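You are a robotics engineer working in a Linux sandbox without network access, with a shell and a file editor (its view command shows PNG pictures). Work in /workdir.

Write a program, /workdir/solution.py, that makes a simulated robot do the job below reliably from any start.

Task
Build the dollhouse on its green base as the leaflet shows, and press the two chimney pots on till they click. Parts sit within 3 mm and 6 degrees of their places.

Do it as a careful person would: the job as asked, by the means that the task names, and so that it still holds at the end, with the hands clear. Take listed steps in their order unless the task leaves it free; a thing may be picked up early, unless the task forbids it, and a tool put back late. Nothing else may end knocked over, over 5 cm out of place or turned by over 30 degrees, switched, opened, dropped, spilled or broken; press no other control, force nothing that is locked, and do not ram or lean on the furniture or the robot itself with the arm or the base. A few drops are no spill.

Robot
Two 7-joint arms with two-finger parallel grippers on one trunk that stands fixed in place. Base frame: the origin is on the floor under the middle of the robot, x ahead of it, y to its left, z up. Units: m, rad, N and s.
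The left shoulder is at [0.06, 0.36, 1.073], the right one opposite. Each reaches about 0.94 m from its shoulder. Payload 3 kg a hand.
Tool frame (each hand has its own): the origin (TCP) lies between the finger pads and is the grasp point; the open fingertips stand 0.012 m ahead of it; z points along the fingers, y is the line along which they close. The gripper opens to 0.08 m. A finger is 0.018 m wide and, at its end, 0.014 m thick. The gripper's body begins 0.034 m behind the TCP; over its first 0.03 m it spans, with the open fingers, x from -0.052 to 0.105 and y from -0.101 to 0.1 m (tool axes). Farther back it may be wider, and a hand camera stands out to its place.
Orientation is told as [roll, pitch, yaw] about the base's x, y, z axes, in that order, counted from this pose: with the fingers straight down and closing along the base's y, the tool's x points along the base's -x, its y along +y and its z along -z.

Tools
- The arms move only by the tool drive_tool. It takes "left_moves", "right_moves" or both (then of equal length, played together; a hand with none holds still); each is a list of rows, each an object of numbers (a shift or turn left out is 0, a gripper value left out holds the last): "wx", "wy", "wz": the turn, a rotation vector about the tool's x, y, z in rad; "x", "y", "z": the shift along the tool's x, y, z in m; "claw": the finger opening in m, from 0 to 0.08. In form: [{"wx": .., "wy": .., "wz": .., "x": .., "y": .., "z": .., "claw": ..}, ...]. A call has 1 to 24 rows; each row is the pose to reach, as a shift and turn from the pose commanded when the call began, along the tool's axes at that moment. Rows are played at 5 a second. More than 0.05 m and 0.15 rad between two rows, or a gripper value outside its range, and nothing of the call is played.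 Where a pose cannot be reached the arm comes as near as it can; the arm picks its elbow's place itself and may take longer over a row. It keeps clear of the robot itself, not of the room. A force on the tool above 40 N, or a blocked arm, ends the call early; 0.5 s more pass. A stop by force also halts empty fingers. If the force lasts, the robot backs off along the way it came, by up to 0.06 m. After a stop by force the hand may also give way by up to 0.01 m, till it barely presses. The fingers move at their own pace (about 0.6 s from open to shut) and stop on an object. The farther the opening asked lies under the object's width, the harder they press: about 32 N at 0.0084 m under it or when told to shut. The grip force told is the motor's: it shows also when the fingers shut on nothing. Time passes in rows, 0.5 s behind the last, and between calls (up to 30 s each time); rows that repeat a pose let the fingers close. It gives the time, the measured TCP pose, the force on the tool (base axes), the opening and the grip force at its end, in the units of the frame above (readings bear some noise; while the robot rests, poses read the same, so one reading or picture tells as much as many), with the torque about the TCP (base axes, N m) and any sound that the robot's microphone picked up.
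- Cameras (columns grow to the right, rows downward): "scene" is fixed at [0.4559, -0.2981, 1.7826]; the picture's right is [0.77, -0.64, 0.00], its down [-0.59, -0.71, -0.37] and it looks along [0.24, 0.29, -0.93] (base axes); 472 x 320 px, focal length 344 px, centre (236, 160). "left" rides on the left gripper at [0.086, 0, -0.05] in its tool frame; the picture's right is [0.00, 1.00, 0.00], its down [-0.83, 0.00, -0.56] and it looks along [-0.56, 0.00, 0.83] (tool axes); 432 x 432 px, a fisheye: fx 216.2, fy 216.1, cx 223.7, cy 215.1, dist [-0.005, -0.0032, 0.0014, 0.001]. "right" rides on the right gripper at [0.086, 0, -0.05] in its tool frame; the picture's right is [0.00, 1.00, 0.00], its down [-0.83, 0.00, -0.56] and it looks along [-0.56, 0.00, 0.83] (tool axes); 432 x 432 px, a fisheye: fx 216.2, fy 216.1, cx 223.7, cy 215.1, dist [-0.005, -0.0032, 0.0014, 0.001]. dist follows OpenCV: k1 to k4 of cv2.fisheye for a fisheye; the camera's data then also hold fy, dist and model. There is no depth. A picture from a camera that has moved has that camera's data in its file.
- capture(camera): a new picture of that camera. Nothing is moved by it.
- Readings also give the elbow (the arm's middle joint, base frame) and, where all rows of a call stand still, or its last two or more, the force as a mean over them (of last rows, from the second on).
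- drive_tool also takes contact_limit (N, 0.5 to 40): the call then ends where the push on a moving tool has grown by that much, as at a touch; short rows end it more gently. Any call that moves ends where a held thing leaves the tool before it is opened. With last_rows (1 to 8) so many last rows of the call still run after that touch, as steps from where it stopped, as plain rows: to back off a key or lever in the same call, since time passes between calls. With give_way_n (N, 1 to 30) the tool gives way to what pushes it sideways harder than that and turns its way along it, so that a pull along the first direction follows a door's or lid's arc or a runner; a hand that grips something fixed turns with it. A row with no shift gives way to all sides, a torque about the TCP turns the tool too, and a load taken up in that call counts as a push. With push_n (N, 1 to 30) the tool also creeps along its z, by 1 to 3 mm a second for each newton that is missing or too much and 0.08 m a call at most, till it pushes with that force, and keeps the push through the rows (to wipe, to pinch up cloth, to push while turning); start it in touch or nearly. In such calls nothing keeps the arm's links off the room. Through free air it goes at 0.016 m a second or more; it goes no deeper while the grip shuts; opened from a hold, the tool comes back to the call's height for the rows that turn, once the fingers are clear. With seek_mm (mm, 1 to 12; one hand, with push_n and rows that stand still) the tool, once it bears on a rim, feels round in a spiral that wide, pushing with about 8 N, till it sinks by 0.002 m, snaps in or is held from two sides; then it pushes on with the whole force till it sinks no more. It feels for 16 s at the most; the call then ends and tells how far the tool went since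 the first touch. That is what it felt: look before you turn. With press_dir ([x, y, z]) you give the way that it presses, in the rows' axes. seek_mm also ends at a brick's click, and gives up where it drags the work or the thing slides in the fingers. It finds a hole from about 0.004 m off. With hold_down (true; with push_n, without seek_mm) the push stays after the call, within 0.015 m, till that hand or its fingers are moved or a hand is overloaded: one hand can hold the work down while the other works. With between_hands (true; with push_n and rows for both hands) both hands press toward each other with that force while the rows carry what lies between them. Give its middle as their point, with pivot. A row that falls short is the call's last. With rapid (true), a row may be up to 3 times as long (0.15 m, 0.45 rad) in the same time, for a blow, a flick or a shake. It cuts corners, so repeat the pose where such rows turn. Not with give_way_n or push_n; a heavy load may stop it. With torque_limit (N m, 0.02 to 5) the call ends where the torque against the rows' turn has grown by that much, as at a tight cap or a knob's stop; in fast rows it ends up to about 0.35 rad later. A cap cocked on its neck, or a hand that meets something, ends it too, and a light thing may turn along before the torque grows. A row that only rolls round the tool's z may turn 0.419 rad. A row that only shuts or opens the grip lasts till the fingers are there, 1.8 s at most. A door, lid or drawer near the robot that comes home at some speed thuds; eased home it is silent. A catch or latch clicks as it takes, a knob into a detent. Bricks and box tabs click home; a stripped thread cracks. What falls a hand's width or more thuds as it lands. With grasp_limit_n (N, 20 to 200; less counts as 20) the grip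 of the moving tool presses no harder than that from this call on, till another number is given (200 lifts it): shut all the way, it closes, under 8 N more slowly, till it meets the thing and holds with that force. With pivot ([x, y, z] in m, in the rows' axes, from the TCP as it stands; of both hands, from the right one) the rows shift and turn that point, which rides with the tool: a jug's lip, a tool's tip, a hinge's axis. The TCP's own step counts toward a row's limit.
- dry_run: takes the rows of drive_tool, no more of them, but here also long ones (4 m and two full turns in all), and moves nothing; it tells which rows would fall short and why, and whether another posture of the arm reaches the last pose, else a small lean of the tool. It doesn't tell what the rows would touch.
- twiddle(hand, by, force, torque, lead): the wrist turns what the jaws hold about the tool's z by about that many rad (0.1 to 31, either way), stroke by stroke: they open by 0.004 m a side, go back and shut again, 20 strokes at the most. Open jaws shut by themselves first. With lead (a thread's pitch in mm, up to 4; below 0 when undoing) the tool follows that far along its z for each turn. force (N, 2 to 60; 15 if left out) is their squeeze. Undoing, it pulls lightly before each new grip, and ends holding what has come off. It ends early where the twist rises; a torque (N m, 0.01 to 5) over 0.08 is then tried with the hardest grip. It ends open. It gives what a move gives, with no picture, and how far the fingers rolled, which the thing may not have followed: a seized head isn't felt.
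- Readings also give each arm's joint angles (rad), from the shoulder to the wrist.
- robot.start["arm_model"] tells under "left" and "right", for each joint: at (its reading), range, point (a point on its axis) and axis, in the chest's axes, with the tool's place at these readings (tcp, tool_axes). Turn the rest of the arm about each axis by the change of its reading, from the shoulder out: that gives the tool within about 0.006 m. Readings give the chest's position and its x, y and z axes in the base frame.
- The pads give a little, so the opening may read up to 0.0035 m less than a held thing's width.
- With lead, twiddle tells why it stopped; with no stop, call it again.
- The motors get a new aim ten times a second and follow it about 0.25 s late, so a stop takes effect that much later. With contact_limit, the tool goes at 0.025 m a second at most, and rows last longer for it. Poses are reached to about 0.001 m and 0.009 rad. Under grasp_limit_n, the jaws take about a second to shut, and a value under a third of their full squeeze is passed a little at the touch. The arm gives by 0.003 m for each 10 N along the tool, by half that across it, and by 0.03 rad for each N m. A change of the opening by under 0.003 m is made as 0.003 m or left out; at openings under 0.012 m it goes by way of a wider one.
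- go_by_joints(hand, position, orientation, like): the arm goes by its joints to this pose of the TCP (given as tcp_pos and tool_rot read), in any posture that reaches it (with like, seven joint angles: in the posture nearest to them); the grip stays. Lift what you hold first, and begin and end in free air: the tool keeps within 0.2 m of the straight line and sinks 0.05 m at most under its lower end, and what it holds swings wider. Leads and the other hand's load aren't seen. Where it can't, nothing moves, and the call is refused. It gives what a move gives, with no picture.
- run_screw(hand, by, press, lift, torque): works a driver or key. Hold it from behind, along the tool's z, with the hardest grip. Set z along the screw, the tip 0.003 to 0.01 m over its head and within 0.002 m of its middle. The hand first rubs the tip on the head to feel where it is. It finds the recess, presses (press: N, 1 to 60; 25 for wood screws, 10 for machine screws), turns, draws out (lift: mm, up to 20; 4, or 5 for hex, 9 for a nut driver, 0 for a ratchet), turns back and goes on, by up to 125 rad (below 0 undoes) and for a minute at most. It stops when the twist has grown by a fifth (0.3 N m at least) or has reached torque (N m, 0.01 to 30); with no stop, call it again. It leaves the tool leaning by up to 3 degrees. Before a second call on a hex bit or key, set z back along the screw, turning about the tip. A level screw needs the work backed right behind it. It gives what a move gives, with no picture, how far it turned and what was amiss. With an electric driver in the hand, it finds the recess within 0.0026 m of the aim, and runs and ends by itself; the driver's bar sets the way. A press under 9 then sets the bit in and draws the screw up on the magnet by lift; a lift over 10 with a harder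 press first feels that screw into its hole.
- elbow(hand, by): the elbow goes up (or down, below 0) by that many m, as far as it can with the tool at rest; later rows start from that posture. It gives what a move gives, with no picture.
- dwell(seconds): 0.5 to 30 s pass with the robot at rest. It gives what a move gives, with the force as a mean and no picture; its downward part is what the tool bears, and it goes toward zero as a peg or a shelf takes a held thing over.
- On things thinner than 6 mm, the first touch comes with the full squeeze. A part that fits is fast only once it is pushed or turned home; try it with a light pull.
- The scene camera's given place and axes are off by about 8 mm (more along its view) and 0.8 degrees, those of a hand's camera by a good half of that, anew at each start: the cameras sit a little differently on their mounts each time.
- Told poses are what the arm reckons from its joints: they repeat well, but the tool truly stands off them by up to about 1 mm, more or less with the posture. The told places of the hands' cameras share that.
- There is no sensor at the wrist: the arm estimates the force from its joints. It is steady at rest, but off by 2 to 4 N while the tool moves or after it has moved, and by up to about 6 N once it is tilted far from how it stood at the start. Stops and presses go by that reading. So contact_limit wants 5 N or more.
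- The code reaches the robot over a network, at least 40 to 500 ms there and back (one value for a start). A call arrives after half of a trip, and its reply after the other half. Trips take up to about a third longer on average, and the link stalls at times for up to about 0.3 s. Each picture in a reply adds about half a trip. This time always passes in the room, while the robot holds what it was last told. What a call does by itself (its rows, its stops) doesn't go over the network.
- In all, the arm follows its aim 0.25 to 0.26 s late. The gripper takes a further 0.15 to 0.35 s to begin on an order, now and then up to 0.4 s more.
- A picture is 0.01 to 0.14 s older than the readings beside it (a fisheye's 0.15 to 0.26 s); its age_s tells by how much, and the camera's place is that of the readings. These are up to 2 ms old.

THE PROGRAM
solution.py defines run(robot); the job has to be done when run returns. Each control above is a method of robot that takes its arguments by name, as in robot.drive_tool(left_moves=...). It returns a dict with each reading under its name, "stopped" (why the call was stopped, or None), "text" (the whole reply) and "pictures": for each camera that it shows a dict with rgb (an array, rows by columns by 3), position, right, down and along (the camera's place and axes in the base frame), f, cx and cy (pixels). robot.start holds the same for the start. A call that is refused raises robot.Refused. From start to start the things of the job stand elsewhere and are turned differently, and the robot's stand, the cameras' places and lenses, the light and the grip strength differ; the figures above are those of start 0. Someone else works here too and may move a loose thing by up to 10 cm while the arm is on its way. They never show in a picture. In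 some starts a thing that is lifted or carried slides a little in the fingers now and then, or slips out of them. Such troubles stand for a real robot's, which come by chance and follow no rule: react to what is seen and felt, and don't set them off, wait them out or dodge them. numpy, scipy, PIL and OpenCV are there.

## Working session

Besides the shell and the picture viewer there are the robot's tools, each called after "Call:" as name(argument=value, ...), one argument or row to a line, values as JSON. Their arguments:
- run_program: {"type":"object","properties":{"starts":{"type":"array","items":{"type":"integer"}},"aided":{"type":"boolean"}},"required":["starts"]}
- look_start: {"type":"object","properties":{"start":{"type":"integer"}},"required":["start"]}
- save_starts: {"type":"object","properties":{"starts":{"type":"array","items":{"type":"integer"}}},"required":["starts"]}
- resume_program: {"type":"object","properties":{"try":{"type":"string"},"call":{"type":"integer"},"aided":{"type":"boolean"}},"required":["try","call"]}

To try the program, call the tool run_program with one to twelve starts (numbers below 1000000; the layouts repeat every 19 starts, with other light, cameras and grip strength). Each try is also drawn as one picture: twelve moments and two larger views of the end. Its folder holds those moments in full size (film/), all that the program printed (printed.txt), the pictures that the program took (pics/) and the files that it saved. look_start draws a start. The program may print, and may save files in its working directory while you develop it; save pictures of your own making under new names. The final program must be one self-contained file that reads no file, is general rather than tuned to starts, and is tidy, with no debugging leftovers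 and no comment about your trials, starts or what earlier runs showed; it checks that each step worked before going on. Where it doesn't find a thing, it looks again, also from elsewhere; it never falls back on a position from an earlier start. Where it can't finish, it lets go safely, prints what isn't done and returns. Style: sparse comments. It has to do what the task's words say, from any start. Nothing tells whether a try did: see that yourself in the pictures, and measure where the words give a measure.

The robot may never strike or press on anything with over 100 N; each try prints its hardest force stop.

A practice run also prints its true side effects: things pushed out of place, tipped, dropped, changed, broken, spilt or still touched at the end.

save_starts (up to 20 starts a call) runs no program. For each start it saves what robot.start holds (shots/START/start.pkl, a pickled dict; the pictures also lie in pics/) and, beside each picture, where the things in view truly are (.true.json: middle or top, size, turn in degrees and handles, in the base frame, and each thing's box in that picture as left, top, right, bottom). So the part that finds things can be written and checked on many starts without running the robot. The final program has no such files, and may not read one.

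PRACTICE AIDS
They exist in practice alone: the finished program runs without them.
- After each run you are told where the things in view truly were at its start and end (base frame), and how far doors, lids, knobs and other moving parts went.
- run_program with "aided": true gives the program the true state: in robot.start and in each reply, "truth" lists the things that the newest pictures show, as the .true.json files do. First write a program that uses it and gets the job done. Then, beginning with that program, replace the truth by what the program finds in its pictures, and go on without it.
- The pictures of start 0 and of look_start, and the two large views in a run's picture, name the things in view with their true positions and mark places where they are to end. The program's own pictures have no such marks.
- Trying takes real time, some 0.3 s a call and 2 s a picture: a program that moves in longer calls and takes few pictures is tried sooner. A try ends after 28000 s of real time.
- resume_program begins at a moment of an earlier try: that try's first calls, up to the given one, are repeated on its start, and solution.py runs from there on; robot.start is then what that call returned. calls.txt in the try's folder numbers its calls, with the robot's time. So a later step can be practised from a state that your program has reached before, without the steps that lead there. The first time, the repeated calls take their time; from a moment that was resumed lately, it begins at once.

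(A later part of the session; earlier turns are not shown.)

```bash
cd /workdir; ls; wc -l src/*.py; cat src/g_task.py
```

```text
build.py
dev
mont.py
pics
runs
shots
solution.py
src
start0
up.py
v
   199 src/a_geometry.py
    89 src/b_parts.py
   279 src/c_vision.py
   126 src/d_scene.py
   227 src/d_stray.py
   451 src/e_plan.py
   126 src/f_arm.py
   707 src/g_task.py
    60 src/z_dev.py
  2264 total
# ---------------------------------------------------------------- building

SURVEY = [((0.60, 0.41), np.pi, 0), ((0.60, 0.25), np.pi, 0), ((0.58, 0.06), np.pi - 0.3, 0), ((0.70, 0.18), np.pi / 2, 0),
          ((0.74, 0.03), -0.3, 0.36), ((0.79, 0.23), 0, 0.4), ((0.80, 0.41), 0, 0.4)]
AROUND = [((0.05, 0), (0, 0.11), (-0.12, 0), (0, -0.11)), ((0.1, -0.16), (-0.1, -0.16), (-0.1, 0.16), (0.1, 0.16))]
SLIDES = np.array([1, 0, 1, 0, 1, 0])
NEW_HOLD, KNOWN_HOLD = (0.0015, 0.0005, 0.001, 0.004, 0.012, 0.005), (0.0004, 0.0005, 0.0003, 0.004, 0.002, 0.005)
SLID_HOLD = (0.006, 0.0005, 0.006, 0.004, 0.2, 0.005)
PROBES = 1.4 * MM * np.array([(0, 0), (0, 0), (0, 1), (0, -1), (1, 0), (-1, 0), (0, 2), (0, -2),
                              (1, 1), (-1, -1), (1, -1), (-1, 1), (2, 0), (-2, 0)])


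def mm(x, y, z):
    return frame(np.array([x, y, z]) * MM)


def misfit(body, T):
    """How far the body's corners are from where pose T would put them."""
    return norm(apply(body.T, body.shape.corners) - apply(T, body.shape.corners), axis=1).max()


def between_pads(T):
    """What is left of a deviation in the tool's frame once the pads have centred the part."""
    return twisted(np.eye(4), twist_between(np.eye(4), T) * SLIDES)


def backed(T, by):
    return T @ frame((0, 0, -by))


class Step:
    """One of the parts goes to a seat on the base. It slides in by entry and is let go early by so much (mm)."""

    def __init__(self, arm, parts, seat, entry=8, early=0):
        self.arm, self.parts, self.seat = arm, parts, mm(*seat)
        self.entry, self.early = entry * MM, early * MM

    def free_parts(self):
        free = [part for part in self.parts if part.seated is self] or [part for part in self.parts if not part.seated]
        return [part for part in free if part.stray] or free


class Builder:
    def __init__(self, robot):
        self.robot = robot
        self.left, self.right = self.arms = left, right = Arm(robot, 'left'), Arm(robot, 'right')
        self.scene = scene = Scene()
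        self.base, self.shaken = scene.base, False
        near, middle, far = ([window] for window in scene.windows)
        ground = [Step(left, [scene.door_wall], (0, 46, 18)), Step(left, [scene.door], (-48, 46, 28), 64, 17),
                  Step(left, near, (48, 46, 48), 44, 17)]
        upper = [Step(left, [scene.window_wall], (0, 46, 97)), Step(left, far, (-48, 46, 127), 44, 17),
                 Step(left, middle, (48, 46, 127), 44, 17)]
        self.steps = [Step(right, [scene.stairs], (27, -2, 18))]
        for z, back in ((18, ground), (97, upper)):
            self.steps += back + [Step(left, scene.side_walls, (x, -4, z)) for x in (91, -91)]
            self.steps += [Step(left, scene.inner_walls, (0, -4, z)), Step(right, scene.floors, (0, 0, z + 70), 7)]
        self.steps += [Step(right, [scene.roof], (0, -4, 176))] + [Step(right, scene.pots, (x, -4, 233.3), 10) for x in (-68, 68)]

    def other(self, arm):
        return self.left if arm is self.right else self.right

    def build(self):
        if resume(self): self.survey = lambda: None  # DEV
        self.survey()
        while self.steps:
            checkpoint(self)  # DEV
            step = self.steps[0]
            if step.parts[0].shape is DOOR_WALL and self.will_bar(self.scene.windows[0]):
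                self.set_aside(self.scene.windows[0], 18)
            if step.early and not step.parts[0].stray and self.choose(step)[2] is NO_PLAN:
                self.set_aside(step.parts[0], 18 if step.seat[2, 3] < 0.097 else 97)
            self.carry_out(step)
            self.steps.pop(0)
            if step.parts[0].shape is FLOOR:
                self.look_behind(step.seat)
            self.inspect()
        self.mend()
        for arm in self.arms:
            self.park(arm)
        for wall in self.scene.world:
            if wall.lean:
                raise Trouble(f'the {wall.name} leans')

    def carry_out(self, step):
        for _ in range(14):
            try:
                if step in self.steps[:1]:
                    self.mend()
                arm = self.fetch(step)
                if arm and self.place(step, arm):
                    return
            except Dropped as drop:
                if self.recover(step, *drop.args):
                    return
            except Unreachable:
                note('  UNREACHABLE')  # DEV
                continue
        raise Trouble(f'the {step.parts[0].name} could not be set')

    def inspect(self):
        """After a mishap, looks the house over for what has been knocked askew."""
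        if self.shaken:
            self.shaken, top = False, max(middle_of(b)[2] for b in self.scene.group(self.base))
            spot = np.r_[self.base.T[:2, 3], top]
            review(self.look_around(spot, AROUND[0]), self.scene, [spot])

    def look_behind(self, seat):
        spot = apply(self.base.T @ seat, (0, 0.046, 0))
        check_back_walls(*self.look_around(spot, [(-0.01, 0)]), self.scene.world)

    def mend(self):
        """Straightens walls that lean, and sets knocked parts of the house again unless others hold them in."""
        for part in self.scene.riders + self.scene.loose:
            if any(arm.load for arm in self.arms):
                return
            if part.lean and part.drags < 4:
                self.straighten(part)
            if part.seated and part.stray:
                if self.choose(part.seated)[2] is NO_PLAN:
                    part.carrier, part.local, part.stray = self.base, part.seated.seat, False
                else:
                    self.carry_out(part.seated)

    def straighten(self, wall):
        """Takes off the floor and roof that lie on a leaning wall, nudges it upright and sets them again."""
        above = [b for b in self.scene.world if b.seated and b.seated.seat[2, 3] > wall.local[2, 3] + 0.06]
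        if any(b.shape in WALLS for b in above):
            return
        lids = sorted((b for b in above if b.shape in (FLOOR, ROOF)), key=lambda b: b.shape is FLOOR)
        for lid in lids:
            self.take_off(lid)
        for _ in range(2):
            if wall.lean:
                self.nudge(wall)
        for lid in lids[::-1]:
            self.carry_out(lid.seated)

    def take_off(self, lid):
        for pot in self.scene.pots:
            if pot.seated and not pot.stray:
                pot.hand_to(self.scene.roof)
        for _ in range(5):
            if lid.carrier is not self.base:
                return
            plan = plan_grasp(self.right, lid, lid.T, self.scene.world)
            try:
                if plan is not NO_PLAN and self.pick(self.right, lid, plan):
                    self.start_over(self.right)
            except Dropped:
                self.recover(lid.seated, self.right)
        raise Trouble(f'the {lid.name} cannot be taken off a leaning wall')

    def nudge(self, wall):
        out = wall.T[:3, :3] @ np.cross(wall.lean * long_axis(wall.shape), UP)
        arm, plan = min(((a, plan_nudge(a, wall, out, self.scene.world)) for a in self.arms), key=lambda o: o[1].cost)
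        wall.drags += 1
        note('  NUDGE', wall.name, arm.side, out.round(1), 'cost %.1f' % plan.cost)  # DEV
        if plan is not NO_PLAN:
            start = shifted(plan.hold, 0.02 * out)
            self.park(self.other(arm))
            self.travel(arm, self.hover(arm, start), 0)
            arm.creep(start, plan.hold)
            arm.move(start, shifted(start, 0.04 * UP), speed=0.05)
            wall.lean, self.shaken = 0, True
            self.inspect()

    def will_bar(self, window):
        """Whether the door wall, once it stands, will keep the hand from a window in the rack."""
        house = [Body('', step.parts[0].shape, self.base.T @ step.seat) for step in self.steps[:2]]
        return min(gap(apply(window.T @ grasp.pose, PALM), house) for grasp in grasps_for(WINDOW)[4:9]) < 6 * MM

    def set_aside(self, part, level):
        """Stands a door or window in the empty room, where the hand can take it at any lean."""
        self.carry_out(Step(self.left, [part], (-48, -20, level + 4), 0))

    def lay_down(self, arm):
        """Lays the load on a clear top, or else where it was taken from."""
        part, goal = arm.load, plan_rest(arm, arm.load, self.scene.world)
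        if goal is None:
            goal = frame(apply(part.rest, part.shape.middle) - middle_of(part) + arm.T[:3, 3] - 0.05 * UP, arm.T[:3, :3])
        note('  LAY DOWN', goal[:3, 3].round(3), goal[:3, 2].round(2))  # DEV
        self.park(self.other(arm))
        self.travel(arm, shifted(goal, (self.clear_height(arm, goal) - goal[2, 3]) * UP))
        arm.creep(shifted(goal, -3 * MM * UP))
        arm.let_go()
        part.set_loose()
        arm.rise(0.05, speed=0.05)

    def start_over(self, arm):
        part = arm.load
        self.lay_down(arm)
        self.search(part, middle_of(part))

    def give_up(self):
        for arm in self.arms:
            with contextlib.suppress(Trouble, Dropped, self.robot.Refused):
                if arm.load:
                    self.lay_down(arm)
            arm.load = None
        for arm in self.arms:
            with contextlib.suppress(Trouble, self.robot.Refused):
                arm.rise(0.03, speed=0.05)
                self.park(arm)

    # ---- getting about

    def clear_height(self, arm, T):
        """The TCP's height at which hand and load, turned as in pose T, pass over all that is near."""
        points, margin = apply(T, HULL), 0.032 if arm.load else 0.022
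        if arm.load:
            points = np.vstack([points, apply(T @ inv(arm.T) @ arm.load.T, arm.load.shape.points)])
        lift = TABLE + 0.105 - points[:, 2].min()
        for body in self.scene.world:
            corners = apply(body.T, body.shape.corners)
            near = ((points > corners.min(0) - 0.035) & (points < corners.max(0) + 0.035))[:, :2].all(1)
            if body is not arm.load and near.any():
                lift = max(lift, corners[:, 2].max() + margin - points[near, 2].min())
        return T[2, 3] + lift

    def hover(self, arm, pose):
        return shifted(approach(pose), np.clip(self.clear_height(arm, pose) - pose[2, 3] - 0.03, 0.02, 0.08) * UP)

    def route(self, arm, goal):
        """Straight up, across no higher than need be, and straight down."""
        way = [arm.T] + arm.path([frame((*goal[:2, 3], arm.T[2, 3]), goal[:3, :3])], 0.17)
        need = np.pad([self.clear_height(arm, T) for T in way], 1, 'edge')
        need = np.maximum.reduce([need[:-2], need[1:-1], need[2:], np.linspace(arm.T[2, 3], goal[2, 3], len(way))])
        way = [shifted(T, (z - T[2, 3]) * UP) for T, z in zip(way, filled(need))]
        return way[:1] + way + way[-1:] + [goal]

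    def travel(self, arm, goal, claw=None):
        for k in range(3):
            arrived = arm.move(*self.route(arm, goal), claw=claw, rest=2)
            if not arrived and not arm.short:
                raise Trouble(f'the {arm.side} hand met something on its way')
            if arrived and (k or not arm.is_wound()):
                return
            arm.unwind()
        raise Unreachable(f'the {arm.side} hand cannot reach its place')

    def park(self, arm):
        goal = frame((0.62 if arm.load else 0.48, 0.40 * arm.sign, 1.0), hand_axes(0.6 * arm.sign))
        if norm(arm.T[:3, 3] - goal[:3, 3]) > 0.02:
            self.travel(arm, goal)

    # ---- looking

    def survey(self):
        views = []
        for aside in ((0, 0, 0), (0.02, 0.07, -0.04)):
            for arm in self.arms:
                self.park(self.other(arm))
                for (x, y), heading, lean in SURVEY:
                    heading, eye = heading * arm.sign, np.add((x, y, 1.03), aside) * [1, arm.sign, 1]
                    self.travel(arm, arm.viewpoint(eye, heading, lean * np.array([np.cos(heading), np.sin(heading)])), 0.08)
                    views.append(arm.look())
                    record('survey', views[-1], self)  # DEV
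                balance(arm, [view for view in views if view.arm is arm])
            missing = self.scene.read_survey(views)
            if not missing:
                return
        raise Trouble('not found: ' + ', '.join(missing))

    def observe(self, arm, body, hold=KNOWN_HOLD, least=0.42):
        """Fits a thing, and the hand's load, to a new picture; gives the view if the thing is still there."""
        view, world = arm.look(), self.scene.world + [self.other(arm).body()]
        record('pre ' + body.name, view, self)  # DEV
        DEV['txt'] = []  # DEV
        for holder in self.arms:
            if holder.load and (holder is arm or holder.load is body):
                self.fit_load(holder, view, hold)
        before, free = body.T, Free(body, body.spread) if body.stray else Free(body, SETTLED, levelled(body))
        share, _ = support(fit([view], [free], world, (5, 2.5, 1.3), self.scene.marks(body)))
        there = share > least and misfit(body, before) < 6 * MM
        DEV['txt'] = ['see', body.name, '%.2f/%d' % (share, _), fmt(twist_between(before, body.T))] + DEV['txt']  # DEV
        if not there:
            body.T = before
        elif body.stray and body.shape is WINDOW:
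            find_top(view, body, world)
        record('post', view, self)  # DEV
        note(*DEV['txt'])  # DEV
        return view if there else None

    def fit_load(self, arm, view, spread):
        """Follows the load in the fingers, also where it has slid down or swung."""
        hold, world = arm.hold, self.scene.world + [self.other(view.arm).body()]
        known = arm.T @ between_pads(hold.local)
        share, _ = support(fit([view], [Free(hold, spread, known)], world, (5, 2.5, 1.3), [arm.load]))
        DEV['txt'] += ['held %.2f/%d' % (share, _), fmt(twist_between(np.eye(4), arm.hold.local))]  # DEV
        if share < (0.5 if spread is KNOWN_HOLD else 1 if arm.load.stray else 0.66):
            steady, sure = hold.T, arm.load.stray and spread is NEW_HOLD
            seeds = slid_poses(view, arm.load, arm.T)
            seeds += [shifted(known, -down * UP) @ frame(R=rot((0, swing, 0)))
                      for down in (0, 0.006, 0.012, 0.02) for swing in (0, -0.3, 0.3)]
            seeds += [known @ frame((x, 0, 0), rot((0, swing, 0))) for x in (-0.007, 0, 0.007) for swing in (-0.13, 0.13)] * sure
            if best_fit([view], Free(hold, SLID_HOLD), seeds, world, (8, 4, 2, 1.3), [arm.load]) < share + (0.05 if sure else 0.11):
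                hold.T = steady
            else: DEV['txt'] += ['SLID %.2f/%d' % support(fit([view], [Free(hold, SLID_HOLD)], world, (1.3,), [arm.load])), fmt(twist_between(np.eye(4), arm.hold.local))]  # DEV

    def look_around(self, spot, offsets):
< truncated lines 324-425 >
...urn ends, onward

    def drag(self, part):
        """Draws a part clear with the fingertips on top of it; False if there is no way to."""
        world = self.scene.world
        for way, arm in itertools.product(free_ways(self.arms, part, world)[:6], self.arms):
            cost, _, pose = plan_drag(arm, part, way, world)
            if cost < 30:
                break
        else:
            return False
        note('  DRAG', arm.side, (way / MM).round(), 'cost %.1f lean %.0f' % (cost, np.degrees(np.arccos(-pose[2, 2]))), pose[:3, 3].round(3))  # DEV
        self.park(self.other(arm))
        self.travel(arm, self.hover(arm, pose), 0)
        if arm.creep(shifted(pose, 3 * MM * UP)):
            arm.move(pose, shifted(pose, way), speed=0.015, push_n=6, press_dir=(-pose[2, :3]).tolist())
            note('  dragged', ((arm.T - pose)[:3, 3] / MM).round(), arm.force)  # DEV
        arm.rise(0.05, speed=0.05)
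        part.failed_holds, part.drags = [], part.drags + 1
        self.search(part, middle_of(part))
        return True

    def turn_upright(self, arm, ends, onward):
        """Passes the load from hand to hand till one has it as it is to be set; gives that arm."""
        part = arm.load
        for _ in range(10):
            taker = self.other(arm)
            hands = part, arm, inv(part.T) @ arm.T, arm.grasp.opening, taker
            plan = last = plan_handover(*hands, ends[taker])
            if last.cost > 40:
                plan = min(last, plan_handover(*hands, pinches(part.shape, 30, (0, 7)), lambda grasp: onward(taker, grasp)),
                           key=lambda p: p.cost)
            if plan is NO_PLAN:
                break
            if self.hand_over(arm, taker, plan):
                if plan is last:
                    return taker
                arm = taker
        self.start_over(arm)
        return None

    def pick(self, arm, part, plan):
        self.park(self.other(arm))
        root, pose = root_of(part), part.T @ plan.hold
        note('==', part.name, arm.side, 'lean %.0f cost %.1f' % (np.degrees(np.arccos(-pose[2, 2])), plan.cost), *(['w%.0f' % (plan.grasp.width / MM), 'skew', twist_between(plan.grasp.pose, plan.hold)[3:].round(1)] * part.stray))  # DEV
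        part.failed_holds += [plan.hold] * part.stray
        self.travel(arm, self.hover(arm, pose), plan.grasp.opening)
        if not self.observe(arm, root, least=0.3 if part.stray else 0.42):
            self.search(root, middle_of(root))
            return False
        if not near_pose(pose, part.T @ plan.hold, 0.02, 0.5):
            return False
        pose = part.T @ plan.hold
        arm.move(frame((*approach(pose)[:2, 3], arm.T[2, 3] - 0.01), pose[:3, :3]), rest=0)
        arm.creep(approach(pose), pose)
        there = self.observe(arm, root, least=0.25) or part.stray
        if not near_pose(pose, part.T @ plan.hold, 0.02, 0.5):
            arm.withdraw()
            return False
        if there and near_pose(arm.T, pose, 4 * MM, 0.05) and self.grip(arm, part, plan):
            if part.shape in (FLOOR, ROOF) and root is part and not part.stray:
                self.scene.world.append(Body('rest', BOARD_REST, part.T))
            part.rest = part.T
            way = way_out(arm, self.scene.world) if part.stray else [arm.T]
            if not near_pose(way[-1], arm.T, 4 * MM, 0.03): note('  WAY OUT', fmt(twist_between(arm.T, way[-1])))  # DEV
            if arm.move(*way * part.stray, shifted(way[-1], 0.025 * UP), speed=0.03, rest=0):
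                return True
            arm.creep(pose)
            arm.let_go()
            part.set_loose()
        note('  MISS', bool(there), fmt(twist_between(pose, arm.T)))  # DEV
        arm.set_fingers(plan.grasp.opening)
        arm.withdraw()
        lost = part if there or part.stray else root
        self.search(lost, middle_of(lost))
        return False

    def grip(self, arm, part, plan):
        """Shuts the fingers; if they feel the part's width, the part rides with the hand from then on."""
        arm.set_fingers(0)
        note('  grip %.1f' % (arm.width / MM), fmt(twist_between(arm.T, part.T @ plan.hold)))  # DEV
        if not -3.5 * MM < arm.width - plan.grasp.width < 2 * MM:
            return False
        arm.hold.local = between_pads(inv(arm.T) @ part.T @ plan.hold)
        part.carrier, part.local, part.failed_holds, part.spread = arm.hold, inv(plan.grasp.pose), [], SEATED
        arm.load, arm.grasp, arm.grip_width, arm.clicked = part, plan.grasp, arm.width, False
        return True

    def hand_over(self, giver, taker, plan):
        """The taker gets the giver's load; False if the giver still has it."""
        part, held = giver.load, inv(giver.load.T) @ giver.T
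        note('  HANDOVER to', taker.side, 'cost %.1f' % plan.cost, plan.hold[:3, 3].round(3), plan.hold[:3, 2].round(2))  # DEV

        def way_in(arm, pose):
            return shifted(pose, (0, 0.25 * arm.sign, 0.04)), backed(pose, 0.11), backed(pose, 0.06)

        def seen_as_planned(arm):
            before = part.T
            self.observe(arm, part, NEW_HOLD, 0.3)
            return near_pose(before, part.T, 0.04, 0.8)

        self.travel(giver, frame(MEETING, hand_axes(giver.split(giver.T)[3])))
        for cost, T in meetings(giver, held, taker, plan.hold)[:10]:
            if cost < np.inf and giver.can_follow(T @ held) and giver.move(T @ held, rest=2):
                if not seen_as_planned(giver):
                    return False
                if taker.can_follow(*way_in(taker, part.T @ plan.hold), part.T @ plan.hold):
                    break
        else:
            part.failed_holds.append(plan.hold)
            return False
        near = taker.move(*way_in(taker, part.T @ plan.hold), claw=plan.grasp.opening, speed=0.15, rest=2)
        taken = False
        if near and seen_as_planned(taker):
            taker.creep(backed(part.T @ plan.hold, 0.04), part.T @ plan.hold)
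            if seen_as_planned(taker):
                taken = near_pose(taker.T, part.T @ plan.hold, 5 * MM, 0.12) and self.grip(taker, part, plan)
                part.failed_holds += [plan.hold] * (not taken)
        if taken:
            giver.let_go()
        else:
            taker.set_fingers(plan.grasp.opening)
        leaver = giver if taken else taker
        out, back, close = way_in(leaver, leaver.T)
        leaver.move(close, speed=0.05)
        if taken:
            DEV['txt'] = []  # DEV
            view = giver.look()
            record('given', view, self)  # DEV
            self.fit_load(taker, view, NEW_HOLD)
            note('  given', *DEV['txt'])  # DEV
        leaver.move(back, out, speed=0.1)
        self.park(leaver)
        return taken

    # ---- placing

    def hand_pose(self, arm, seat, offset=(0, 0, 0)):
        """The hand's pose that puts its load at the seat, with an offset in the house's axes."""
        return self.base.T @ frame(offset) @ seat @ inv(arm.hold.local @ arm.load.local)

    def offsets(self, part, seat):
        """Where the part's lower corners are, counted from their seated places in the house's axes."""
        low, high = part.shape.low, part.shape.high
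        corners = [(x, y, low[2]) for x in (low[0], high[0]) for y in (low[1], high[1])]
        return apply(inv(self.base.T) @ part.T, corners) - apply(seat, corners)

    @staticmethod
    def has_slid(arm):
        return not near_pose(arm.hold.local, np.eye(4), 5 * MM, 0.07)

    def can_set(self, arm, seat):
        """Whether a load that may have slid in the fingers can still be set as it is held."""
        goal = self.hand_pose(arm, seat)
        return not self.has_slid(arm) or (stretch(arm, goal) < WRIST_REACH
                                          and hand_gap(arm, goal, arm.grasp.opening, arm.load, self.scene.world) > -MM)

    def place(self, step, arm):
        """Sets the load in its seat and lets go; False if it has not stayed there."""
        part = arm.load
        seat = inv(self.base.T) @ facing(arm, part.shape, self.base.T @ step.seat)
        if not (self.bring(step, arm, seat) and self.insert(step, arm, seat)):
            if self.has_slid(arm):
                part.stray = True
            else:
                self.start_over(arm)
                self.shaken = True
                self.inspect()
            return False
        if part.shape is STAIRS:
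            self.slide_base(arm)
        arm.let_go()
        arm.rise(0.05, speed=0.05, rest=2)
        return self.settle(step, arm, part, seat)

    def settle(self, step, arm, part, seat):
        """Counts a part to the house once it is seen in its seat."""
        part.carrier, part.local, part.stray, part.lean = self.base, seat, False, 0
        if not self.sits(step, arm, part, seat):
            part.set_loose()
            return not step.entry
        part.seated = step if step.entry else None
        part.local = seat if part.seated else flat(*part.local[:2, 3], seat[2, 3], yaw_of(part.local))
        return True

    def bring(self, step, arm, seat):
        """Brings the load to just above its seat, after a look at both from higher up."""
        shape = arm.load.shape
        aside = np.array([0, -3 * MM * (shape in (SIDE_WALL, INNER_WALL)), 0])
        for _ in range(4):
            goal = self.hand_pose(arm, seat)
            above = max(self.clear_height(arm, goal) - goal[2, 3], step.entry + 0.025)
            vantage = 0.07 * (UP - np.r_[unit(arm.grasp.pose[:2, 0]), 0]) if shape in (FLOOR, ROOF) else above * UP
            self.travel(arm, self.hand_pose(arm, seat, vantage))
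            if not self.observe(arm, self.base, NEW_HOLD):
                self.search(self.base, middle_of(self.base))
                self.park(self.other(arm))
                continue
            if not self.can_set(arm, seat):
                note('  CANNOT SET')  # DEV
                break
            arm.move(self.hand_pose(arm, seat, aside + (above - 0.008) * UP), speed=0.1)
            if arm.creep(self.hand_pose(arm, seat, aside + (step.entry + 9 * MM) * UP)):
                return True
            note('  TOUCH on the way down')  # DEV
        return False

    def insert(self, step, arm, seat):
        part = arm.load
        for k, probe in enumerate(PROBES):
            probe = np.r_[probe, 0]
            if self.align(arm, seat, probe + (step.entry + 3 * MM) * UP, NEW_HOLD if k else KNOWN_HOLD) > 4 * MM:
                note('  NOT ALIGNED')  # DEV
                break
            arm.clicked = False
            arm.move(self.hand_pose(arm, seat, probe + (step.early - 1 * MM) * UP), speed=0.01, contact_limit=8)
            height = self.offsets(part, seat)[:, 2].mean() - step.early
            note('  height %.1f' % (height / MM), arm.force)  # DEV
            if part.shape is POT:
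                if height < 7 * MM and self.press(arm, 32):
                    return True
            elif height < 5 * MM:
                if height > 2.2 * MM:
                    self.press(arm, 14)
                return True
            arm.move(self.hand_pose(arm, seat, probe + (step.entry + 6 * MM) * UP), speed=0.03)
        return False

    def align(self, arm, seat, offset, hold):
        """Steers the load to an offset from its seat by sight; gives how far it is still off."""
        for _ in range(4):
            goal = self.hand_pose(arm, seat, offset)
            arm.move(shifted(goal, 6 * MM * UP), goal, speed=0.03, rest=2)
            self.observe(arm, self.base, hold)
            note('  off', fmt(twist_between(self.base.T @ seat, arm.load.T)))  # DEV
            error, hold = norm((self.offsets(arm.load, seat) - offset)[:, :2], axis=1).max(), KNOWN_HOLD
            if error < 0.7 * MM:
                break
        return error

    def press(self, arm, force):
        """Pushes straight down, harder step by step, and eases off again; True at a click."""
        depth = 0
        while not arm.clicked and arm.force[2] < force and depth < 0.03:
            arm.rise(-3 * MM, speed=0.01)
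            depth += 3 * MM
            note('  press', arm.clicked, arm.force)  # DEV
        if depth > 3 * MM:
            arm.rise(depth - 3 * MM, speed=0.03)
        return arm.clicked

    def slide_base(self, arm):
        """Draws the base by the staircase to where both arms can work on all of the house."""
        hold = inv(self.base.T) @ arm.T
        path = plan_site(self.left, self.right, self.base, [b for b in self.scene.world if b is not arm.load])
        arm.move(*[T @ hold for T in path[2:-1:2] + path[-2:]], speed=0.03)
        note('  slide', len(path), fmt(twist_between(self.base.T, path[-1])), arm.force)  # DEV
        self.base.T = arm.T @ inv(hold)

    def sits(self, step, arm, part, seat):
        """Looks whether a part that was let go is in its seat, and taps it home if it stands proud."""
        world, middle = self.scene.world, frame(part.shape.middle)

        def is_home():
            return near_pose(part.local @ middle, seat @ middle, 2.7 * MM, 0.08)

        view = self.observe(arm, self.base)
        if view:
            check_back_walls(view, world)
        else:
            self.search(self.base, middle_of(self.base))
        seeds = [self.base.T @ frame(up * UP) @ seat for up in (0, 4 * MM)]
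        share = best_fit([view], Free(part, SEATED), seeds, world, (4, 2, 1)) if view else 0
        note('  check %.2f' % share, fmt(twist_between(seat, part.local)))  # DEV
        if share > 0.5 and is_home():
            return True
        for _ in range(3):
            part.local = seat
            views = self.look_around(middle_of(part), AROUND[0])
            fit(views, [Free(self.base, SETTLED, levelled(self.base))], world, seen=self.scene.marks(self.base))
            share, _ = support(fit(views, [Free(part, SEATED)], world))
            if not (share > 0.6 and is_home() or track_down(part, views, self.scene, middle_of(part)[:2])):
                raise Trouble(f'the {part.name} is not to be seen in its place')
            off = twist_between(seat @ middle, part.local @ middle)
            note('  RECHECK %.2f' % share, fmt(off))  # DEV
            if is_home() or norm(off[:2]) > 4 * MM or norm(off[3:]) > 0.2 or not step.entry:
                return is_home()
            pose = part.T @ arm.grasp.pose
            self.park(self.other(arm))
            self.travel(arm, shifted(pose, 0.05 * UP), 0)
            arm.move(shifted(pose, -off[2] * UP), speed=0.02, contact_limit=15)
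            arm.rise(0.04, speed=0.05)
        return False


def run(robot):
    builder = Builder(robot)
    if TEST: return TEST(builder)  # DEV
    try:
        builder.build()
        print('The dollhouse is built and both pots have clicked.')
    except (Trouble, Dropped, robot.Refused) as trouble:
        note('END', repr(trouble))  # DEV
        builder.give_up()
        print(f'Not finished: {trouble}. Parts still to be set:', ', '.join(step.parts[0].name for step in builder.steps) or 'none')
```

```bash
cd /workdir; sed -n 322,428p src/g_task.py; cat src/f_arm.py
```

```text
                note('  found', body.name, 'moved by', np.round((body.T[:2, 3] - spot[:2]) / MM))  # DEV
                return
            if body.shape in PINCHES and self.locate(body, views, centre, 0.58 if k < 4 else 0.48):
                return
        raise Trouble(f'the {body.name} is not to be found')

    def locate(self, part, views, spot, least=0.58):
        review(views, self.scene, [spot, middle_of(part)], unknown=part)
        found = track_down(part, views, self.scene, spot[:2], least)
        if found:
            part.set_loose()
            review(views, self.scene, [middle_of(part)])
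            self.shaken |= norm(middle_of(part) - middle_of(self.base)) < 0.25 or norm(spot - middle_of(self.base)) < 0.25
        return found

    def recover(self, step, arm):
        """Finds a load that has slipped out; True if it has fallen into its seat and sits there."""
        part, arm.load = arm.load, None
        note('DROP', (self.scene.loose + self.scene.riders).index(part), part.name, 'hand', arm.T[:3, 3].round(3), 'rest', apply(part.rest, part.shape.middle).round(3))  # DEV
        fall, seat = middle_of(part), self.base.T @ step.seat
        below = [apply(b.T, b.shape.corners)[:, 2].max() for b in self.scene.world
                 if b is not part and norm(middle_of(b)[:2] - fall[:2]) < b.shape.radius]
        likely = min(part.rest, seat, key=lambda T: norm(T[:2, 3] - fall[:2]))
        part.carrier, part.local, part.stray, part.grooves[:] = None, likely, True, FAINT_GROOVE
        arm.rise(0.04, speed=0.05)
        checkpoint(self, part, np.r_[fall[:2], max([TABLE + 0.03] + below)])  # DEV
        self.search(part, np.r_[fall[:2], max([TABLE + 0.03] + below)])
        return self.fell_home(step, arm, part)

    def fell_home(self, step, arm, part):
        offs = [twist_between(self.base.T @ step.seat, part.T @ spin) for spin in symmetries(part.shape)]
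        in_line = any(norm(off[:2]) < 3 * MM and off[2] < step.entry - 3 * MM and norm(off[3:]) < 0.15 for off in offs)
        note('  IN LINE' * in_line)  # DEV
        return in_line and (part.shape is not POT or arm.clicked) and self.settle(step, arm, part, step.seat)

    # ---- picking

    def goal_of(self, step):
        return shifted(self.base.T @ step.seat, step.early * UP)

    def choose(self, step):
        """The arm and the part to go on with, and a grasp that serves from there to the seat."""
        options = []
        for k, part in enumerate(step.free_parts()):
            for arm in self.arms if part.stray else [step.arm]:
                plan = plan_grasp(arm, part, self.goal_of(step), self.scene.world)
                order = 100 * part.T[0, 3] if part.shape is FLOOR else 3 * k
                options.append((plan.cost + order + 5 * (arm is not step.arm), arm, part, plan))
        return min(options, key=lambda o: o[0])[1:]

    def fetch(self, step):
        """Gets a part into a hand that can set it; gives that arm, or None after a miss."""
        for arm in self.arms:
            if arm.load:
                return self.turn_upright(arm, *self.relay(step, arm.load))
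        arm, part, plan = self.choose(step)
        if plan.cost < 40 or (plan is not NO_PLAN and not part.stray):
            return arm if self.pick(arm, part, plan) else None
        ends, onward = self.relay(step, part)
        best = (plan.cost - 20, arm, plan)
        for slack in (0, 0.3, 0.55):
            for a in self.arms if best[0] > 35 + 30 * slack else ():
                pinch = plan_pinch(a, part, self.scene.world, slack, lambda grasp: min(onward(a, grasp), 25))
                best = min(best, (pinch.cost, a, pinch), key=lambda option: option[0])
        cost, arm, pinch = best
        if cost > 50 + 25 * part.drags and self.drag(part):
            return None
        if pinch is NO_PLAN:
            raise Trouble(f'no grasp on the {part.name} is in reach')
        if not self.pick(arm, part, pinch):
            return None
        return arm if pinch is plan else self.turn_upright(arm, ends, onward)

    def relay(self, step, part):
        """Each arm's holds for setting a part, and the cost of passing it on into one of them from a grasp."""
        ends = {arm: endings(arm, part, self.goal_of(step), self.scene.world) for arm in self.arms}

        @functools.lru_cache(None)
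        def onward(giver, grasp):
            return plan_handover(part, giver, grasp.pose, grasp.opening, self.other(giver), ends[self.other(giver)]).cost

        return ends, onward

    def drag(self, part):
        """Draws a part clear with the fingertips on top of it; False if there is no way to."""
        world = self.scene.world
        for way, arm in itertools.product(free_ways(self.arms, part, world)[:6], self.arms):
            cost, _, pose = plan_drag(arm, part, way, world)
            if cost < 30:
                break
        else:
            return False
        note('  DRAG', arm.side, (way / MM).round(), 'cost %.1f lean %.0f' % (cost, np.degrees(np.arccos(-pose[2, 2]))), pose[:3, 3].round(3))  # DEV
        self.park(self.other(arm))
        self.travel(arm, self.hover(arm, pose), 0)
        if arm.creep(shifted(pose, 3 * MM * UP)):
            arm.move(pose, shifted(pose, way), speed=0.015, push_n=6, press_dir=(-pose[2, :3]).tolist())
            note('  dragged', ((arm.T - pose)[:3, 3] / MM).round(), arm.force)  # DEV
        arm.rise(0.05, speed=0.05)
        part.failed_holds, part.drags = [], part.drags + 1
        self.search(part, middle_of(part))
        return True

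    def turn_upright(self, arm, ends, onward):
        """Passes the load from hand to hand till one has it as it is to be set; gives that arm."""
        part = arm.load
        for _ in range(10):
# ---------------------------------------------------------------- the arms

class Dropped(Exception):
    pass


def rows_for(start, path, **grip):
    return [dict(zip(('x', 'y', 'z', 'wx', 'wy', 'wz'), twist_between(start, T).tolist()), **grip) for T in path]


class Arm:
    def __init__(self, robot, side):
        self.robot, self.side = robot, side
        self.sign = 1 if side == 'left' else -1
        self.shoulder = np.array([0.06, 0.36 * self.sign, 1.073])
        self.easy_heading = 1.9 if side == 'left' else -1.6
        self.mount_error, self.tint = np.zeros(6), np.zeros(3)
        self.load, self.grasp, self.hold = None, None, Body('hold', None, carrier=self)
        self.clicked = self.short = False
        self.read(robot.start)
        self.easy_joints = self.joints

    def read(self, reply):
        position, angles, force, self.width, self.joints = (
            reply[f'{self.side}_{name}'] for name in ('tcp_pos', 'tool_rot', 'contact_force', 'width', 'joint angles'))
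        self.T = frame(position, Rotation.from_euler('xyz', angles).as_matrix() @ DOWN)
        self.force, self.text = np.array(force), reply.get('text', '')
        self.listen(reply)
        trace(self, reply)  # DEV

    def listen(self, reply):
        sounds = [line for line in reply.get('text', '').splitlines() if line.startswith('heard')]
        self.clicked |= any('snap' in sound or 'click' in sound for sound in sounds)

    def split(self, T):
        """A pose as place, heading and lean."""
        z = T[:3, 2]
        lean = unit(z[:2]) * np.arccos(np.clip(-z[2], -1, 1))
        heading = yaw_of(rot([-lean[1], lean[0], 0]) @ T[:3, :3])
        return np.r_[T[:3, 3], wrap(heading - self.easy_heading) + self.easy_heading, lean]

    def path(self, goals, speed):
        path, a = [], self.split(self.T)
        for b in map(self.split, goals):
            count = np.ceil(max(norm(b[:3] - a[:3]) / (speed / 5), norm(b[3:] - a[3:]) / min(speed, 0.11), 1))
            path += [within_reach(self, frame(c[:3], hand_axes(c[3], c[4:]))) for c in np.linspace(a, b, int(count) + 1)[1:]]
            a = b
        return path

    def can_follow(self, *goals):
        path = self.path(goals, 0.2)
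        rows = rows_for(self.T, path[::-(len(path) // 24 + 1)][::-1])
        reply = self.robot.dry_run(**{f'{self.side}_moves': rows})
        note('  dry', self.side, reply['text'][:150])  # DEV
        return 'would fall short' not in reply['text']

    def move(self, *goals, speed=0.2, claw=None, rest=1, **limits):
        """Goes through the goals in straight lines; False if it was stopped or fell short."""
        path, start, grip = self.path(goals, speed), self.T, {} if claw is None else {'claw': float(claw)}
        path += path[-1:] * rest
        for k in range(0, len(path), 24):
            piece = path[k:k + 24]
            stopped = self.drive(rows_for(start, piece, **grip), **limits)
            start = piece[-1]
            self.short = not stopped and 'out of reach' in self.text and not near_pose(self.T, start, 4 * MM, 0.04)
            if stopped or self.short:
                return False
        return True

    def drive(self, rows, **limits):
        reply = self.robot.drive_tool(**{f'{self.side}_moves': rows}, **limits)
        self.read(reply)
        if self.load and (self.width < self.grip_width - 4 * MM or 'left the tool' in str(reply['stopped'])):
            raise Dropped(self)
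        return reply['stopped']

    def creep(self, *goals):
        """Goes slowly till it touches something; a touch counts once it is felt a second time."""
        return any(self.move(*way, speed=0.025, contact_limit=8) for way in (goals, goals[-1:]))

    def rise(self, by, **options):
        return self.move(shifted(self.T, by * UP), **options)

    def withdraw(self):
        self.move(approach(self.T), shifted(approach(self.T), 0.03 * UP), speed=0.05)

    def set_fingers(self, opening):
        """Gives the reason if the fingers were halted."""
        return self.drive([{'claw': float(opening)}] * 4)

    def let_go(self):
        self.load = None
        if self.set_fingers(self.grasp.opening):
            self.set_fingers(self.grasp.opening)

    def is_wound(self):
        return abs(self.joints[4]) > 2.4 or abs(self.joints[0]) > 2.0

    def unwind(self):
        """Brings the arm back to its usual posture, high above the table."""
        note('  UNWIND', self.joints)  # DEV
        self.rise(np.clip(1.1 - self.T[2, 3], 0.02, 0.15))
        for x, turn in ((0.6, 0), (0.66, 0), (0.55, 0.9), (0.66, -0.9), (0.6, 0)):
            goal = frame((x, 0.28 * self.sign, 1.1), hand_axes(self.easy_heading / 2 + turn))
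            if not self.is_wound() and self.move(goal) and not self.is_wound():
                return
            with contextlib.suppress(self.robot.Refused):
                angles = Rotation.from_matrix(goal[:3, :3] @ DOWN).as_euler('xyz')
                self.read(self.robot.go_by_joints(hand=self.side, position=goal[:3, 3].tolist(),
                                                  orientation=angles.tolist(), like=list(self.easy_joints)))
                note('  BY JOINTS', x, self.joints)  # DEV

    def body(self):
        return Body('hand', hand_shape(self.width), self.T)

    def look(self):
        reply = self.robot.capture(camera=self.side)
        self.listen(reply)
        trace(self, reply)  # DEV
        return View(reply['pictures'][self.side], self, self.body())

    def viewpoint(self, eye, heading, lean=(0, 0)):
        R = hand_axes(heading, lean)
        return frame(eye - R @ MOUNT[:3, 3], R)
```

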